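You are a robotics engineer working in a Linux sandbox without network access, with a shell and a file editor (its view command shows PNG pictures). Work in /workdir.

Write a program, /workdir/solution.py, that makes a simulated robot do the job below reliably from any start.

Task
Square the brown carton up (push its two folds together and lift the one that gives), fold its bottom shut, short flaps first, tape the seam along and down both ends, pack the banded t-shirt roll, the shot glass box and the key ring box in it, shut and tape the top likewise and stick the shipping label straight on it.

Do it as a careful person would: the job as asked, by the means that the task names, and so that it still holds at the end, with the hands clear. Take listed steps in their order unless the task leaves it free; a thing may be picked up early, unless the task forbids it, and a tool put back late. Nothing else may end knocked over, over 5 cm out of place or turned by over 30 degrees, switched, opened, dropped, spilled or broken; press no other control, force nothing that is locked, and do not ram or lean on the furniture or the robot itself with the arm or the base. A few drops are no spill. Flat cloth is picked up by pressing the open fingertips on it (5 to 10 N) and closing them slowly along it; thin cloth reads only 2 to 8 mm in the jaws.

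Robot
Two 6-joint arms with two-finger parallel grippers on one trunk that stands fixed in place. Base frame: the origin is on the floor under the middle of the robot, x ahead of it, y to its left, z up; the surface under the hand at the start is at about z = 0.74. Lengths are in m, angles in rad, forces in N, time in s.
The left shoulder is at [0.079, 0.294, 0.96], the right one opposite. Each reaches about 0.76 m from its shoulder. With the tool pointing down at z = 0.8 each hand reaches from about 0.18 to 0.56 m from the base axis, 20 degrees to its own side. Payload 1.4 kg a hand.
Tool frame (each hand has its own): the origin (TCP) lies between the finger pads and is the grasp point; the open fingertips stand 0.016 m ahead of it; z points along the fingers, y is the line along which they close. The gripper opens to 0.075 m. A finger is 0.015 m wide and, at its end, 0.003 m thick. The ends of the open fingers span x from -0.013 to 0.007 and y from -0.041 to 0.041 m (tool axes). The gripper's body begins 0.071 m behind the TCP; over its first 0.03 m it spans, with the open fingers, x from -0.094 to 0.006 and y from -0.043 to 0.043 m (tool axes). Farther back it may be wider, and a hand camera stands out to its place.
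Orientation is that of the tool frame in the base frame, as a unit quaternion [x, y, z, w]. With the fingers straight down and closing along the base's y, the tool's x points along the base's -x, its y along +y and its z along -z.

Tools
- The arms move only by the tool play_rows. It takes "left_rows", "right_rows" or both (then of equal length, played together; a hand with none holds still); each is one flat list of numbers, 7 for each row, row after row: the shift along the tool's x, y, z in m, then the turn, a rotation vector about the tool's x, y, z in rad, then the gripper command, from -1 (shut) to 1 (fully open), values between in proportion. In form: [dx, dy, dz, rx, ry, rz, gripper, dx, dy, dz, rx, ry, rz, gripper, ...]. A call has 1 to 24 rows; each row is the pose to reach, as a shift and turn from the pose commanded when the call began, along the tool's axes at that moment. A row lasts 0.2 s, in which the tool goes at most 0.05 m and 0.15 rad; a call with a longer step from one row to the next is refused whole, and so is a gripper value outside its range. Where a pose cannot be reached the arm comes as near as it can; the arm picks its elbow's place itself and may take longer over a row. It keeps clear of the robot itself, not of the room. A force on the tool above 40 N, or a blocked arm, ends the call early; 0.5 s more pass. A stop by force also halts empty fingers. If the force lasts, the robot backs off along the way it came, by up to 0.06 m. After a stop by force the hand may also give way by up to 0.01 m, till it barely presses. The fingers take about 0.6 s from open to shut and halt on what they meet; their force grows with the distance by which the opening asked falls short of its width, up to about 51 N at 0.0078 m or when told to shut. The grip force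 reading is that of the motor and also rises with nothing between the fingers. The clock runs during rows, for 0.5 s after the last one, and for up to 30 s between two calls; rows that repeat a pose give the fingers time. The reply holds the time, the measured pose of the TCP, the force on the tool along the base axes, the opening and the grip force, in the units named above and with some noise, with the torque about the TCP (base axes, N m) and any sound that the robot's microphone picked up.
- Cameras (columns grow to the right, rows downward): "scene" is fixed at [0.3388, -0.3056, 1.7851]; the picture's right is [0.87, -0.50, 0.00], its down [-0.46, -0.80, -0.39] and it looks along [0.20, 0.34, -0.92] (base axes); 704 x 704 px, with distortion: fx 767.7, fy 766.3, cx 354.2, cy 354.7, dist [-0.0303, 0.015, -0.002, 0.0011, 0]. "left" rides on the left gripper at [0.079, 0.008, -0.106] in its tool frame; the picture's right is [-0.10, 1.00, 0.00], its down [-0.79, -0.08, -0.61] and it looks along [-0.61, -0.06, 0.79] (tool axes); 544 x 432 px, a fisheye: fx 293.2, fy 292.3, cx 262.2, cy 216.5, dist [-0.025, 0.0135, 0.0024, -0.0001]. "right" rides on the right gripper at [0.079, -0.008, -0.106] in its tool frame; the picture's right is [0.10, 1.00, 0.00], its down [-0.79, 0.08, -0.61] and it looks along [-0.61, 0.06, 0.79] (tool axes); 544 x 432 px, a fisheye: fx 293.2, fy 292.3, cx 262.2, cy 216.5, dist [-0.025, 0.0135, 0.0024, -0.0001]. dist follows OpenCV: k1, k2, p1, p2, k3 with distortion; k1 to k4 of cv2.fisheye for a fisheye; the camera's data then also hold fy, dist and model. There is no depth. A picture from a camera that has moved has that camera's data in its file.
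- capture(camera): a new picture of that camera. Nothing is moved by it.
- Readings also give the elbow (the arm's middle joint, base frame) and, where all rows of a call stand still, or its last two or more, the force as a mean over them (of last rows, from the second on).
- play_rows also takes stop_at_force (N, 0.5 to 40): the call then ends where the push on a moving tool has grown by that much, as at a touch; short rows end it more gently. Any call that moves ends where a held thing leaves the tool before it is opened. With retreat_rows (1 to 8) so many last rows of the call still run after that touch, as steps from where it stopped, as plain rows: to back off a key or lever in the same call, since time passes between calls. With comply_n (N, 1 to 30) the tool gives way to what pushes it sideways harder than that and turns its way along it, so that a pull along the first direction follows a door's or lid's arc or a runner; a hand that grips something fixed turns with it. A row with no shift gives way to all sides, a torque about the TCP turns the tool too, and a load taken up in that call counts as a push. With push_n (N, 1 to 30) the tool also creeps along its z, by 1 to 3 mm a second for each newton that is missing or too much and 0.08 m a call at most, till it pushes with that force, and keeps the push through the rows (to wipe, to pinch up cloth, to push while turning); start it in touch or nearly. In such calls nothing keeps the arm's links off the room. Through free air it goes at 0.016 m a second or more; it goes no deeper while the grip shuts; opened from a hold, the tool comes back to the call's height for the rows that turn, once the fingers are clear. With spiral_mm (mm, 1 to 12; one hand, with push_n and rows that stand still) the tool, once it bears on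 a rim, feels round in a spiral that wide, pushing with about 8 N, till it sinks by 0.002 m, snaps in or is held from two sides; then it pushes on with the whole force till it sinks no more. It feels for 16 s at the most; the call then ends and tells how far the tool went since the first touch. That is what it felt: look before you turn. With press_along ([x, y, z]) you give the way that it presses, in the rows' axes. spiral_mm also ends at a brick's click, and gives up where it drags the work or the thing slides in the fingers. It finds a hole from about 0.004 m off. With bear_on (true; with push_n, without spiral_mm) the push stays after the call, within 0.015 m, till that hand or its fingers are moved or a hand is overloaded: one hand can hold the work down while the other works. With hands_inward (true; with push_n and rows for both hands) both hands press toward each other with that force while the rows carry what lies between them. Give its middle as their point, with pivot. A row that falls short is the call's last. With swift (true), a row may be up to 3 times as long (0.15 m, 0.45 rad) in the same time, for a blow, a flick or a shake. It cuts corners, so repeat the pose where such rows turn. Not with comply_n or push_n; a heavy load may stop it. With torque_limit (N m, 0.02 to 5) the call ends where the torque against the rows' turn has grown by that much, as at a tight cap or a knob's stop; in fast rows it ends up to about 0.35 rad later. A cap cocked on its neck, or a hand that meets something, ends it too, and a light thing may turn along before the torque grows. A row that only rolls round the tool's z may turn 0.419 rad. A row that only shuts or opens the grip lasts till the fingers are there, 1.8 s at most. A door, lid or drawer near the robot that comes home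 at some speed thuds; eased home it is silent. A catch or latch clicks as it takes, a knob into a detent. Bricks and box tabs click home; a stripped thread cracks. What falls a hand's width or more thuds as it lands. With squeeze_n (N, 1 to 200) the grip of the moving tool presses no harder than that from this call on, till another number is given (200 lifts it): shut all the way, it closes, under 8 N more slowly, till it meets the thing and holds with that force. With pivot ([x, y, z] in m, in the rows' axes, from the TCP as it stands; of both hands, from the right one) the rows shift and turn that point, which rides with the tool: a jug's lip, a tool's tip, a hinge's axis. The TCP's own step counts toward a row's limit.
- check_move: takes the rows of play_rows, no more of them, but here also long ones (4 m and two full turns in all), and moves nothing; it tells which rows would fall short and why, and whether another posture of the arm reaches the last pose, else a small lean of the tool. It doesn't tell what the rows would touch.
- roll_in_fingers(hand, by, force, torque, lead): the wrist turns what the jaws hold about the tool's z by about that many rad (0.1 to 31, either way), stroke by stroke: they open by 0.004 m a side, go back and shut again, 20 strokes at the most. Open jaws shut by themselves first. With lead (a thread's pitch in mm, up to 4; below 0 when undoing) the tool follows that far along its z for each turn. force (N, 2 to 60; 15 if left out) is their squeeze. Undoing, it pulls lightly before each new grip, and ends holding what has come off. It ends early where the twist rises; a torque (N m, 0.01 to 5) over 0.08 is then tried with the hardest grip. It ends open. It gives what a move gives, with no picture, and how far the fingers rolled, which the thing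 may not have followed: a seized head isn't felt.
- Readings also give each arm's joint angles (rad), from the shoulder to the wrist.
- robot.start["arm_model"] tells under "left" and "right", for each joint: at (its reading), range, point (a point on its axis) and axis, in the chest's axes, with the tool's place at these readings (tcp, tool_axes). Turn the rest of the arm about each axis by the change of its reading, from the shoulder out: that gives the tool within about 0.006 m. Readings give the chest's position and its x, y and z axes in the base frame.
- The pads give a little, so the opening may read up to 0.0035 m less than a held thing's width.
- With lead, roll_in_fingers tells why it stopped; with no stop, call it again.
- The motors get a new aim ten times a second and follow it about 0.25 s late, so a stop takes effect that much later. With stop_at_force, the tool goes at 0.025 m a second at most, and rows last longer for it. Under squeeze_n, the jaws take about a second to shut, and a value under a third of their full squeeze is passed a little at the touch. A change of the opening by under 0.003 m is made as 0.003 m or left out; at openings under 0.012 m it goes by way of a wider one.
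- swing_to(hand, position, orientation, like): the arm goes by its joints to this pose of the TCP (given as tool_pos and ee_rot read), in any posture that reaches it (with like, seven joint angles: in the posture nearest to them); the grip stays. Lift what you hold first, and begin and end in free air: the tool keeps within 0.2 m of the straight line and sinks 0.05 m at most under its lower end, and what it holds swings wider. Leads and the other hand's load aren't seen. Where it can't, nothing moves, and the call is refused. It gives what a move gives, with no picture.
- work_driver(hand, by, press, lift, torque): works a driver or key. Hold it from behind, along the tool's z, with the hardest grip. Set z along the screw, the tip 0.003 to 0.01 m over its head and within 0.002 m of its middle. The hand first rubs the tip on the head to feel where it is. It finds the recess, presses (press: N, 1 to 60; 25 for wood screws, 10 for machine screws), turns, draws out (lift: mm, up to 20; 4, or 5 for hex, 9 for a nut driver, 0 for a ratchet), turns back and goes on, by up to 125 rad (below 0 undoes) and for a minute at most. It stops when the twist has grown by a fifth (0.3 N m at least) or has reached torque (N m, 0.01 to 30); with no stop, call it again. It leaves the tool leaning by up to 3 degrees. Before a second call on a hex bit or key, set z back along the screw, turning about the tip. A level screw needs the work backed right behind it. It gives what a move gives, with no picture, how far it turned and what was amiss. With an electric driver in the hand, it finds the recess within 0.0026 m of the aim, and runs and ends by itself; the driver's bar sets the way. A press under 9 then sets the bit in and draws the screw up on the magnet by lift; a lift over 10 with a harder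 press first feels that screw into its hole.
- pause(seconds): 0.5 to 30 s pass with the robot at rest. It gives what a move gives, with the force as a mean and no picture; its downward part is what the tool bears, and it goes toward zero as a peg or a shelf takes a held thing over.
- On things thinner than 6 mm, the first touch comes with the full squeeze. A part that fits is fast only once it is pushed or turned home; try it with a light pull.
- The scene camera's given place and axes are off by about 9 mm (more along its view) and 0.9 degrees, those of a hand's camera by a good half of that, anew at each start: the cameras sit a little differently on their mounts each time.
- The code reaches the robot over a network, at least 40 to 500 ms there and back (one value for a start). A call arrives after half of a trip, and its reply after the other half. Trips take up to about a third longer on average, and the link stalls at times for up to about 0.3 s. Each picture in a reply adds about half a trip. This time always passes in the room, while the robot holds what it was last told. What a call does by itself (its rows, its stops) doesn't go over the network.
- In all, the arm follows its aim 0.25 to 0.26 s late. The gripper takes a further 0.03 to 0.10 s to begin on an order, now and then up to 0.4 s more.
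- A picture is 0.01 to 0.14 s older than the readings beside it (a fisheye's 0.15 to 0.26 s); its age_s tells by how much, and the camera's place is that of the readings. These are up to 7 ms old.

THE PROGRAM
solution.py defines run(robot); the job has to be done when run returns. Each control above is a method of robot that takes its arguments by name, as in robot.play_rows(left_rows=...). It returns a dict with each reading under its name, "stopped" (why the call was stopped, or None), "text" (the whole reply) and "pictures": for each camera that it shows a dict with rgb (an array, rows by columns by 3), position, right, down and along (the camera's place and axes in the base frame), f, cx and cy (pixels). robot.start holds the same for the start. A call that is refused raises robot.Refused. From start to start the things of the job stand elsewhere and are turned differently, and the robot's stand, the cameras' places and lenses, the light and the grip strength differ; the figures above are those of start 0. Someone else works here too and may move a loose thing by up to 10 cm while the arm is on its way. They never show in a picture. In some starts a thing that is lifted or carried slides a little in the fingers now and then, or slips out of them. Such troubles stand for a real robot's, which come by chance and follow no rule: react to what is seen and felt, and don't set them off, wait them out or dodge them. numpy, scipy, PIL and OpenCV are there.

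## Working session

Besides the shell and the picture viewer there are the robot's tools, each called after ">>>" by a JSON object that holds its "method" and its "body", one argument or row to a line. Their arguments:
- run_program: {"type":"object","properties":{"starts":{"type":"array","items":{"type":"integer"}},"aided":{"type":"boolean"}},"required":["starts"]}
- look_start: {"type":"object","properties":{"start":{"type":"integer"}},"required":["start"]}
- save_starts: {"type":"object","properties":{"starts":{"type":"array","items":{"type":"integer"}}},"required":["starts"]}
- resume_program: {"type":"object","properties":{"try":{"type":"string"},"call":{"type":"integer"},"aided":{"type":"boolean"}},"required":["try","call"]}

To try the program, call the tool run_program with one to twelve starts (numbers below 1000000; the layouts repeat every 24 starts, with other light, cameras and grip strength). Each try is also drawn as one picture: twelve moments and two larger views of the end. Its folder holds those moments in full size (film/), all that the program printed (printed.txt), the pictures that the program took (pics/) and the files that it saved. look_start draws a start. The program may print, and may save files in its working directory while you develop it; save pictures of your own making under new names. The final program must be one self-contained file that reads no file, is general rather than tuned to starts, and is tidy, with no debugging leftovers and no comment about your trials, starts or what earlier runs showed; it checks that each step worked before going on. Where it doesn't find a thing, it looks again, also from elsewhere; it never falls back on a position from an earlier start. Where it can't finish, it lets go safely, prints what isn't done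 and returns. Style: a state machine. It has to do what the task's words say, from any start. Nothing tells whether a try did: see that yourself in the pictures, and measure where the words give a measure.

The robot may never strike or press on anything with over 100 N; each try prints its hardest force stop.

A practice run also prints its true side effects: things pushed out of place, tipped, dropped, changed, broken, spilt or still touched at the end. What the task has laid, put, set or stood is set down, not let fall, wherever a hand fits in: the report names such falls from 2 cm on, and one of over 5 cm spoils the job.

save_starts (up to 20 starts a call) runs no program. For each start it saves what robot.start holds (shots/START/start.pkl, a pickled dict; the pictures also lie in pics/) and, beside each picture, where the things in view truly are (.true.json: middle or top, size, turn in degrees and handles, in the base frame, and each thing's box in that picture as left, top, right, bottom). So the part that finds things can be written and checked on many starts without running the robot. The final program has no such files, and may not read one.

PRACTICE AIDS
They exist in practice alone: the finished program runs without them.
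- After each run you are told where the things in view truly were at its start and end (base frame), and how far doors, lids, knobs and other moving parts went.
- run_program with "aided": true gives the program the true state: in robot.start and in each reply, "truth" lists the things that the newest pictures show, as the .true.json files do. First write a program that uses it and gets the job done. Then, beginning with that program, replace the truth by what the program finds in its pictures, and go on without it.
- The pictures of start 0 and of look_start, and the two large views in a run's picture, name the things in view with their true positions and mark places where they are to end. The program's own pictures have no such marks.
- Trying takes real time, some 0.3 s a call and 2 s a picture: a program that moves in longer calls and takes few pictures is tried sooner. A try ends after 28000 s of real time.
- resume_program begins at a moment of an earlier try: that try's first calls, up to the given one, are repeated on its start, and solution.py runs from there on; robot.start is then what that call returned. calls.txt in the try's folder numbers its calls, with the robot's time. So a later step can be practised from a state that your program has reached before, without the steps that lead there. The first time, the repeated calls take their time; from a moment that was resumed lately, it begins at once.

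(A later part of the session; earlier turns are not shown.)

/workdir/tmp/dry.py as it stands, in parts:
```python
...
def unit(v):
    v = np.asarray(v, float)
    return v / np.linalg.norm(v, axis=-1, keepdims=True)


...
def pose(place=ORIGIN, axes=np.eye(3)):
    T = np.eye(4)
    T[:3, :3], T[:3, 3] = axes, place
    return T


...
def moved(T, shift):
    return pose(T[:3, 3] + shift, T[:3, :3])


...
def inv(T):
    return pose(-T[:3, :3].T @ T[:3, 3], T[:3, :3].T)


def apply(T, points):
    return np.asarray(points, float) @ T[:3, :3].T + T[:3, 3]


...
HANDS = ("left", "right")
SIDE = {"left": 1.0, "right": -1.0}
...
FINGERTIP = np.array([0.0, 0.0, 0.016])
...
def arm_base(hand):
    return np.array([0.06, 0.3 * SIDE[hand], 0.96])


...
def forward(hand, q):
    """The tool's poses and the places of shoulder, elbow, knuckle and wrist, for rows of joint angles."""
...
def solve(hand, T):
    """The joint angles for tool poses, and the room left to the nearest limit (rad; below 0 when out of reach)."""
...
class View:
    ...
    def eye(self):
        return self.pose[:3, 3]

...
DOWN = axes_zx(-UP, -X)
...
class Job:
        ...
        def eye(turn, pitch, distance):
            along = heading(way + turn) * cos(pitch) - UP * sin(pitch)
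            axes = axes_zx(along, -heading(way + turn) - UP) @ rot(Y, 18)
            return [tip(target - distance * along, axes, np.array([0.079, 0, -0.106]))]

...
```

```bash
cd /workdir; cat > tmp/v6.py <<'E'
exec(open('/workdir/dev/lib.py').read())
def torque(h,q):
    def U(q):
        T,(s,e,k,w)=forward(h,q); return 9.81*(0.9*apply(T,[-0.03,0,-0.11])[2]+0.4*w[2]+0.45*k[2]+0.9*(e[2]+k[2])/2+1.4*(s[2]+e[2])/2)
    return -np.array([(U(q+1e-5*e)-U(q-1e-5*e))/2e-5 for e in np.eye(6)])
def P6(c): return pose(c[:3],Rotation.from_rotvec(c[3:]).as_matrix())
def D6(T): return np.concatenate([T[:3,3],Rotation.from_matrix(T[:3,:3]).as_rotvec()])
def load(s,h):
    D=[r for r in pickle.load(open('tmp/arm_%s.pkl'%s,'rb')) if r['h']==h]
    for r in D: r['q']=solve(h,r['at'])[0]; r['tau']=torque(h,r['q'])
    return D
def true_tool(h,r,p,use):
    q=r['q']+0.03*p[:6]
    if 'c' in use: q=q+0.003*p[12:18]*r['tau']*[1,1,1,4,4,4]
    if 'b' in use: q=q+0.01*p[18:24]*np.tanh(r['tau']/0.05)
    T=r['at']@inv(forward(h,r['q'])[0])@forward(h,q)[0]
    if 't' in use: T=T@P6(p[24:30]*[.005,.005,.005,.03,.03,.03])
    return T
if __name__=='__main__':
 for s in (2,6,10):
  for h in HANDS:
    D=load(s,h); cams=[r for r in D if r['kind']=='cam']; tips=[r for r in D if r['kind']=='tip']
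    for use in ('','c','cb'):
        def errs(p):
            a=[D6(inv(true_tool(h,r,p,use)@inv(r['at'])@r['given']@P6(p[6:12]*[.003,.003,.003,.005,.005,.005]))@r['true']) for r in cams]
            b=[np.cross(apply(true_tool(h,r,p,use),FINGERTIP)-r['point'],unit(r['point']-r['eye'])) for r in tips]
            return np.array(a)*[1000,1000,1000,57.3,57.3,57.3],np.array(b)*1000
        def res(p):
            a,b=errs(p); return np.concatenate([(a/[2,2,2,.3,.3,.3]).ravel(),(b/1.5).ravel(),p])
        p=least_squares(res,np.zeros(30),loss='soft_l1').x; a,b=errs(p)
        print(s,h,'%-3s'%use,len(cams),len(tips),'res',np.round(1.48*np.median(abs(a),0),2),'tip %.1f'%np.median(np.linalg.norm(b,axis=1)),'off',np.round(p[:6]*1.72,1),'mount',np.round(p[6:12],1),*(['c',np.round(p[13:18],1)] if 'c' in use else []),*(['b',np.round(p[19:24]*.57,1)] if 'b' in use else []))
E
python3 tmp/v6.py
```

```text
2 left     13 7 res [4.49 8.46 2.91 0.42 0.49 0.32] tip 9.0 off [-1.   2.1 -2.8  4.9 -1.1 -1. ] mount [-0.3 -1.3  2.6  2.8  0.9  3. ]
2 left c   13 7 res [4.71 8.73 3.74 0.45 0.5  0.34] tip 8.8 off [-1.   2.3 -2.9  4.7 -1.  -1.1] mount [-0.3 -1.4  2.5  2.7  0.8  2.7] c [-0.1  0.1  1.  -0.5 -1.1]
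2 left cb  13 7 res [3.49 6.53 2.27 0.38 0.28 0.39] tip 8.2 off [-1.2  2.2 -2.3  4.5 -1.  -1.2] mount [-0.3 -1.2  2.8  2.6  0.8  3.2] c [ 0.2 -0.2  0.6  0.3 -0.2] b [-0.5 -0.2  0.3 -0.3 -0.5]
2 right     10 8 res [3.3  6.7  7.81 0.44 0.87 0.19] tip 8.8 off [ 0.2 -2.3  3.6 -5.1 -0.4  4.5] mount [ 0.6  2.2 -2.1 -0.1  1.2  0.6]
2 right c   10 8 res [3.33 5.97 6.97 0.5  0.68 0.45] tip 8.5 off [ 0.1 -2.9  3.1 -5.4 -0.4  4.5] mount [ 0.6  2.  -2.2  0.   1.1  0.8] c [0.9 0.3 1.6 0.2 1.2]
2 right cb  10 8 res [4.3  6.61 6.26 0.51 0.37 0.5 ] tip 8.5 off [ 0.2 -2.8  2.9 -5.7 -0.3  4.5] mount [ 0.7  2.1 -2.2 -0.   1.2  0.8] c [0.9 0.2 1.4 0.  0.3] b [0.1 0.2 0.3 0.  0.6]
6 left     20 8 res [3.91 3.36 3.33 0.56 0.38 0.54] tip 4.2 off [-0.1 -0.5  1.2 -1.6 -0.5 -0.7] mount [ 0.8 -1.3 -0.7  1.   0.4  0.1]
6 left c   20 8 res [3.74 4.08 3.58 0.41 0.29 0.43] tip 4.3 off [-0.1 -0.9  0.7 -1.5 -0.5 -0.7] mount [ 0.9 -1.4 -0.6  0.3  0.5  0.1] c [ 0.4  0.5  0.1 -2.1 -0.3]
6 left cb  20 8 res [3.57 4.15 3.46 0.43 0.28 0.32] tip 4.2 off [-0.1 -1.   0.7 -1.5 -0.5 -0.7] mount [ 0.9 -1.4 -0.6  0.3  0.5  0.1] c [ 0.4  0.5  0.1 -1.6 -0. ] b [-0.1  0.1  0.  -0.1 -0.1]
6 right     12 6 res [5.16 6.13 4.86 0.58 0.61 0.58] tip 9.1 off [ 0.2 -2.   3.7 -5.7 -0.2  5. ] mount [-1.3  2.3 -5.8 -0.3  0.7  1.1]
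6 right c   12 6 res [4.48 6.75 5.81 0.64 0.65 0.55] tip 8.7 off [ 0.2 -2.7  3.5 -5.5 -0.3  4.9] mount [-1.1  2.5 -5.4 -0.1  0.5  0.8] c [ 0.5 -0.1  0.9  0.4  0.2]
6 right cb  12 6 res [4.75 6.78 5.96 0.61 0.63 0.45] tip 8.6 off [ 0.2 -2.7  3.4 -5.5 -0.3  5. ] mount [-1.2  2.5 -5.4 -0.2  0.5  0.8] c [ 0.5 -0.1  0.8  0.3  0.1] b [ 0.   0.2  0.1 -0.   0.1]
10 left     16 5 res [3.15 4.3  2.46 0.32 0.41 0.37] tip 2.4 off [-0.4 -0.5  0.6 -0.  -0.5 -2.6] mount [-1.7  0.8 -1.3  3.3  0.4  1.1]
10 left c   16 5 res [2.77 4.62 2.07 0.19 0.45 0.25] tip 2.4 off [-0.5 -1.1 -0.1 -0.2 -0.4 -2.6] mount [-1.7  0.5 -0.9  2.8  0.4  1.2] c [ 0.4  0.8  1.  -2.  -0.4]
10 left cb  16 5 res [3.03 4.54 2.32 0.14 0.45 0.23] tip 2.1 off [-0.4 -1.1 -0.1 -0.3 -0.3 -2.6] mount [-1.8  0.6 -1.   2.8  0.3  1. ] c [ 0.4  0.8  0.3 -2.1  0. ] b [-0.  -0.   0.5  0.  -0.1]
10 right     11 5 res [5.5  6.59 3.35 1.01 0.54 0.34] tip 7.8 off [-0.7  1.9 -1.1  2.1 -0.   1.3] mount [ 0.8 -0.6  1.2  0.1 -1.  -0.6]
10 right c   11 5 res [4.38 8.59 2.95 0.53 0.71 0.34] tip 6.4 off [-0.8  2.3 -1.4  1.8  0.   1.2] mount [ 0.8 -0.5  1.2 -0.1 -1.3 -0.8] c [-0.2  0.6 -0.1 -2.8  0.2]
10 right cb  11 5 res [4.26 8.33 2.46 0.33 0.61 0.34] tip 6.4 off [-0.8  2.4 -1.4  1.7 -0.   1.2] mount [ 0.8 -0.5  1.1  0.4 -1.5 -0.8] c [-0.2  0.7 -0.4 -0.6  0. ] b [-0.2 -0.1  0.1 -0.5  0.1]
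```

```bash
cd /workdir; python3 - <<'E'
s=open('tmp/v6.py').read()
s=s.replace("    if 't' in use: T=T@P6(p[24:30]*[.005,.005,.005,.03,.03,.03])","""    if 't' in use: T=T@P6(p[24:30]*[.015,.015,.015,0,0,0])
    if 'B' in use: T=moved(T,p[30:33]*0.015)
    if 'R' in use: B=pose(arm_base(h)); T=B@P6(np.r_[0,0,0,p[33:36]*0.02])@inv(B)@T
    if 'k' in use: T=moved(T,(r['at'][:3,3]-T[:3,3])*(0.5+0.5*p[36]))""")
s=s.replace("np.zeros(30)","np.zeros(37)").replace("('','c','cb')","('B','t','k','Bc','BRc')").replace(",*(['b',np.round(p[19:24]*.57,1)] if 'b' in use else []))",",*(['B',np.round(p[30:33]*15)] if 'B' in use else []),*(['t',np.round(p[24:27]*15)] if 't' in use else []),*(['k',np.round(0.5+0.5*p[36],2)] if 'k' in use else []))")
s=s.replace("'mount',np.round(p[6:12],1),","")
open('tmp/v6.py','w').write(s)
E
python3 tmp/v6.py | sed 's/  */ /g'
```

```text
2 left B 13 7 res [2.42 2.37 2.44 0.29 0.34 0.28] tip 1.5 off [-0. -0.2 0.4 4. -0.8 -0.7] B [17. 3. -2.]
2 left t 13 7 res [3.6 6.32 2.6 0.49 0.5 0.31] tip 6.6 off [-1.1 1.5 -2. 4.8 -1.1 -1.6] t [-1. -3. 8.]
2 left k 13 7 res [4.38 8.8 2.74 0.41 0.48 0.33] tip 8.8 off [-1. 2.1 -2.8 5. -1.1 -1. ] k 0.06
2 left Bc 13 7 res [2.23 3.19 2.68 0.32 0.14 0.34] tip 1.3 off [-0. -0.8 0.2 3.7 -0.8 -0.7] c [ 0.5 0.4 1. -0.2 -0.1] B [17. 2. -2.]
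2 left BRc 13 7 res [2.27 3.32 2.74 0.32 0.16 0.33] tip 1.3 off [-0. -0.7 0.1 3.7 -0.7 -0.8] c [ 0.5 0.5 1. -0.3 -0.1] B [17. 2. -1.]
2 right B 10 8 res [2.42 4.37 2.67 0.45 0.66 0.21] tip 1.0 off [-0. -0.2 0.2 -3.7 -0.4 4.3] B [-14. -4. -4.]
2 right t 10 8 res [6.88 6.05 6.92 0.41 0.8 0.19] tip 3.0 off [ 0.1 -1.6 2.8 -5. -0.4 4.4] t [ -3. -8. -11.]
2 right k 10 8 res [3.22 6.75 7.88 0.44 0.87 0.19] tip 8.8 off [ 0.2 -2.3 3.6 -5. -0.4 4.5] k -0.02
2 right Bc 10 8 res [2.47 4.31 2.08 0.44 0.62 0.26] tip 0.9 off [ 0. -0.3 0.3 -3.7 -0.3 4.2] c [ 0.1 -0.3 0.7 -0.5 1. ] B [-14. -4. -5.]
2 right BRc 10 8 res [2.66 2.71 1.02 0.36 0.42 0.11] tip 1.0 off [ 0.1 0.3 0.4 -3.9 -0.6 4.5] c [ 0.2 -0.1 0.6 1. 1.4] B [-13. -5. -4.]
6 left B 20 8 res [3.2 2.46 2.64 0.6 0.36 0.42] tip 0.9 off [-0.6 0.7 -0.6 -1. -0.6 -1. ] B [-9. -1. -0.]
6 left t 20 8 res [4.23 3.22 3.3 0.54 0.41 0.56] tip 1.9 off [ 0. -0.1 0.9 -1.6 -0.4 -0.6] t [-1. 1. -4.]
6 left k 20 8 res [3.91 3.35 3.29 0.56 0.37 0.54] tip 4.2 off [-0.1 -0.5 1.2 -1.6 -0.5 -0.7] k 0.02
6 left Bc 20 8 res [2.78 2.44 3.24 0.31 0.29 0.31] tip 1.4 off [-0.6 0.8 -1. -1.2 -0.6 -1.1] c [ 0. 0.4 0.5 -2.3 -0.6] B [-9. -1. -0.]
6 left BRc 20 8 res [3.14 1.3 2.35 0.18 0.23 0.34] tip 0.7 off [-0.4 1.3 -0.4 -1.3 -1. -0.7] c [ 0.1 0.1 0.6 -0.1 -0.3] B [-7. 0. -0.]
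6 right B 12 6 res [2.19 2.34 1.44 0.48 0.52 0.48] tip 2.4 off [-0.1 0.3 -0.9 -3.5 -0.2 4.7] B [-18. -7. -0.]
6 right t 12 6 res [4.97 6.34 4.98 0.58 0.58 0.52] tip 1.9 off [ 0. -1.7 2.7 -5. -0.3 4.9] t [ -4. -12. -15.]
6 right k 12 6 res [5.86 5.75 5. 0.55 0.61 0.58] tip 9.4 off [ 0.2 -2.1 3.8 -5.7 -0.2 5. ] k 0.11
6 right Bc 12 6 res [1.51 1.81 1.89 0.38 0.51 0.53] tip 2.6 off [-0. 0.3 -0.5 -2.8 -0.1 4.6] c [ 0. -1.3 0.8 -1. 0.2] B [-18. -7. -4.]
6 right BRc 12 6 res [2.03 1.66 2.25 0.36 0.3 0.32] tip 2.3 off [ 0. 1.1 -0.2 -2.8 -0.2 4.8] c [ 0.2 -1.3 1. 0.8 0.4] B [-17. -8. -4.]
10 left B 16 5 res [2.95 1.78 2.46 0.37 0.38 0.35] tip 0.9 off [-0.6 -0.4 -0.6 1.1 -0.6 -2.7] B [-2. -1. -6.]
10 left t 16 5 res [2.84 4.15 2.7 0.33 0.42 0.37] tip 2.2 off [-0.4 -0.6 0.7 -0. -0.5 -2.7] t [-1. -5. -1.]
10 left k 16 5 res [3.45 4.59 2.32 0.37 0.35 0.35] tip 2.2 off [-0.6 -1.1 1.2 -0. -0.7 -2.8] k 0.51
10 left Bc 16 5 res [2.81 2.1 1.52 0.17 0.39 0.24] tip 1.3 off [-0.7 -0.8 -0.8 0.9 -0.5 -2.8] c [ 0.3 0.2 0.9 -2.3 -0.5] B [-2. -1. -6.]
10 left BRc 16 5 res [3.02 3.65 1.86 0.25 0.33 0.14] tip 1.0 off [-0.3 -0.3 -0.1 0.7 -0.8 -2.5] c [ 0.3 0. 1.1 -0.1 -0.5] B [ 0. -0. -6.]
10 right B 11 5 res [4.29 3.98 2.33 0.82 0.88 0.27] tip 1.1 off [-0.4 0. -0.3 3.1 0.1 1.6] B [ 12. 0. -11.]
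10 right t 11 5 res [5.26 6.73 2.9 0.9 0.47 0.35] tip 3.6 off [-0.8 1.9 -1.1 2.2 0. 1.1] t [-1. 2. 7.]
10 right k 11 5 res [4.64 8.03 1.12 0.79 0.73 0.32] tip 7.4 off [-0.5 1.9 -1.4 2.4 0.1 1.4] k -0.71
10 right Bc 11 5 res [3.92 4.05 2.72 0.66 0.74 0.28] tip 1.5 off [-0.5 0.4 -0.5 3.3 0.1 1.5] c [-0.1 -0.2 0.1 -2.1 0.3] B [ 10. 1. -12.]
10 right BRc 11 5 res [4.65 3.35 2.59 0.41 0.64 0.27] tip 1.8 off [-0.4 1.2 -0.1 3. 0.1 1.4] c [ 0. -0. 0.2 0.7 0.1] B [ 11. 1. -11.]
```

```bash
cd /workdir; cat > tmp/v7.py <<'E'
exec(open('/workdir/tmp/v6.py').read().split("if __name__")[0])
for s in (2,6,10):
  st=pickle.load(open(f'shots/{s}/start.pkl','rb'))
  for h in HANDS:
    D=load(s,h); cams=[r for r in D if r['kind']=='cam']; tips=[r for r in D if r['kind']=='tip']; use='B'
    def errs(p):
        a=[D6(inv(true_tool(h,r,p,use)@inv(r['at'])@r['given']@P6(p[6:12]*[.003,.003,.003,.005,.005,.005]))@r['true']) for r in cams]
        b=[np.cross(apply(true_tool(h,r,p,use),FINGERTIP)-r['point'],unit(r['point']-r['eye'])) for r in tips]
        return np.array(a)*[1000,1000,1000,57.3,57.3,57.3],np.array(b)*1000
    def res(p):
        a,b=errs(p); return np.concatenate([(a/[2,2,2,.3,.3,.3]).ravel(),(b/1.5).ravel(),p*np.r_[3,3,3,.6,3,.6,np.ones(31)]])
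    p=least_squares(res,np.zeros(37),loss='soft_l1').x
    out=[]
    for T in (pose(st[h+'_tool_pos'],Rotation.from_quat(st[h+'_ee_rot']).as_matrix()),pose([.35,.3*SIDE[h],.85],DOWN),pose([.35,.15*SIDE[h],.8],DOWN),pose([.45,0,.8],DOWN)):
        r=dict(at=T,q=solve(h,T)[0]); r['tau']=torque(h,r['q']); out.append(np.round(1000*(true_tool(h,r,p,use)[:3,3]-T[:3,3]),1))
    print(s,h,np.round(p[:6]*1.72,1),np.round(p[30:33]*15),'start',st[h+'_tool_pos'],*out)
# distribution of start poses
for s in range(0,24,3):
  st=pickle.load(open(f'shots/{s}/start.pkl','rb')); print(s,st['left_tool_pos'],st['right_tool_pos'],np.array(st['left_joint angles'])-solve('left',pose(st['left_tool_pos'],Rotation.from_quat(st['left_ee_rot']).as_matrix()))[0][[0,1,1,2,3,4,5]]*[1,1,0,1,1,1,1])
E
python3 tmp/v7.py| sed 's/  */ /g'
```

```text
2 left [-0. -0.1 0.4 4. -0.8 -0.7] [16. 3. -2.] start [0.3193, 0.0993, 0.9565] [-0.1 11.7 0.3] [-2.4 1.3 0.9] [-1.6 9.2 1. ] [ 0.6 11.9 0.9]
2 right [ 0. -0.2 0.2 -3.7 -0.4 4.3] [-14. -4. -4.] start [0.322, -0.5342, 0.9549] [-1.4 -8.9 -5.7] [ 1. 0.3 -6.1] [-0.7 6.3 -5.5] [-1.8 8.9 -4.8]
6 left [-0.5 0.7 -0.5 -1.1 -0.6 -1. ] [-9. -1. -0.] start [0.328, 0.22, 0.9548] [-1.7 -0.6 -2.2] [-2.2 1.3 -2.7] [-2.4 -1.1 -3. ] [-3. -0.1 -4.4]
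6 right [-0.1 0.2 -0.5 -3.7 -0.2 4.8] [-17. -7. 0.] start [0.2933, -0.4174, 0.9801] [-0. -9.9 -0.7] [ 1.8 -3. -1.3] [ 0.1 4.7 -1.2] [-2.8 6.7 -1. ]
10 left [-0.5 -0.4 -0.5 1. -0.6 -2.8] [-2. -1. -5.] start [0.3221, 0.085, 0.9556] [-2.3 3.3 -0.7] [-2. 2.2 -1.5] [-0.8 2.2 -1.2] [-0.9 4.1 0.3]
10 right [-0.4 -0. -0.2 3.1 0.1 1.7] [ 12. 0. -11.] start [0.3435, -0.1956, 0.9546] [ 1.1 -4. -7.5] [ 0.2 -0.4 -7.5] [ 2.4 -5.1 -7.8] [ 3.9 -7.9 -7.8]
0 [0.3395, 0.2002, 0.9549] [0.2801, -0.4399, 0.9526] [ 0.001 0.001 0. -0.002 0. 0. 0.001]
3 [0.3218, 0.0942, 0.9546] [0.3013, -0.5552, 0.9547] [ 0. -0.001 0. 0.001 -0. -0.001 -0.002]
6 [0.328, 0.22, 0.9548] [0.2933, -0.4174, 0.9801] [-0. -0. 0. 0.001 -0. -0.002 -0.002]
9 [0.2968, 0.1552, 1.0101] [0.3063, -0.1338, 0.978] [-0.001 0.001 0. -0. 0. -0. -0.001]
12 [0.2603, 0.0776, 0.9837] [0.3403, -0.1998, 0.9545] [-0. -0.001 0. 0.003 -0.002 0.001 -0. ]
15 [0.3107, 0.1119, 0.9578] [0.3415, -0.1985, 0.9544] [ 0.001 0.001 0. -0.001 0.001 0.001 0.002]
18 [0.3009, 0.144, 1.0068] [0.2593, -0.4638, 0.983] [-0. 0.001 0. -0.001 0. 0. -0.002]
21 [0.3373, 0.2046, 0.9549] [0.2746, -0.4428, 0.954] [-0.001 0.001 0. -0. -0. 0.001 0.001]
```

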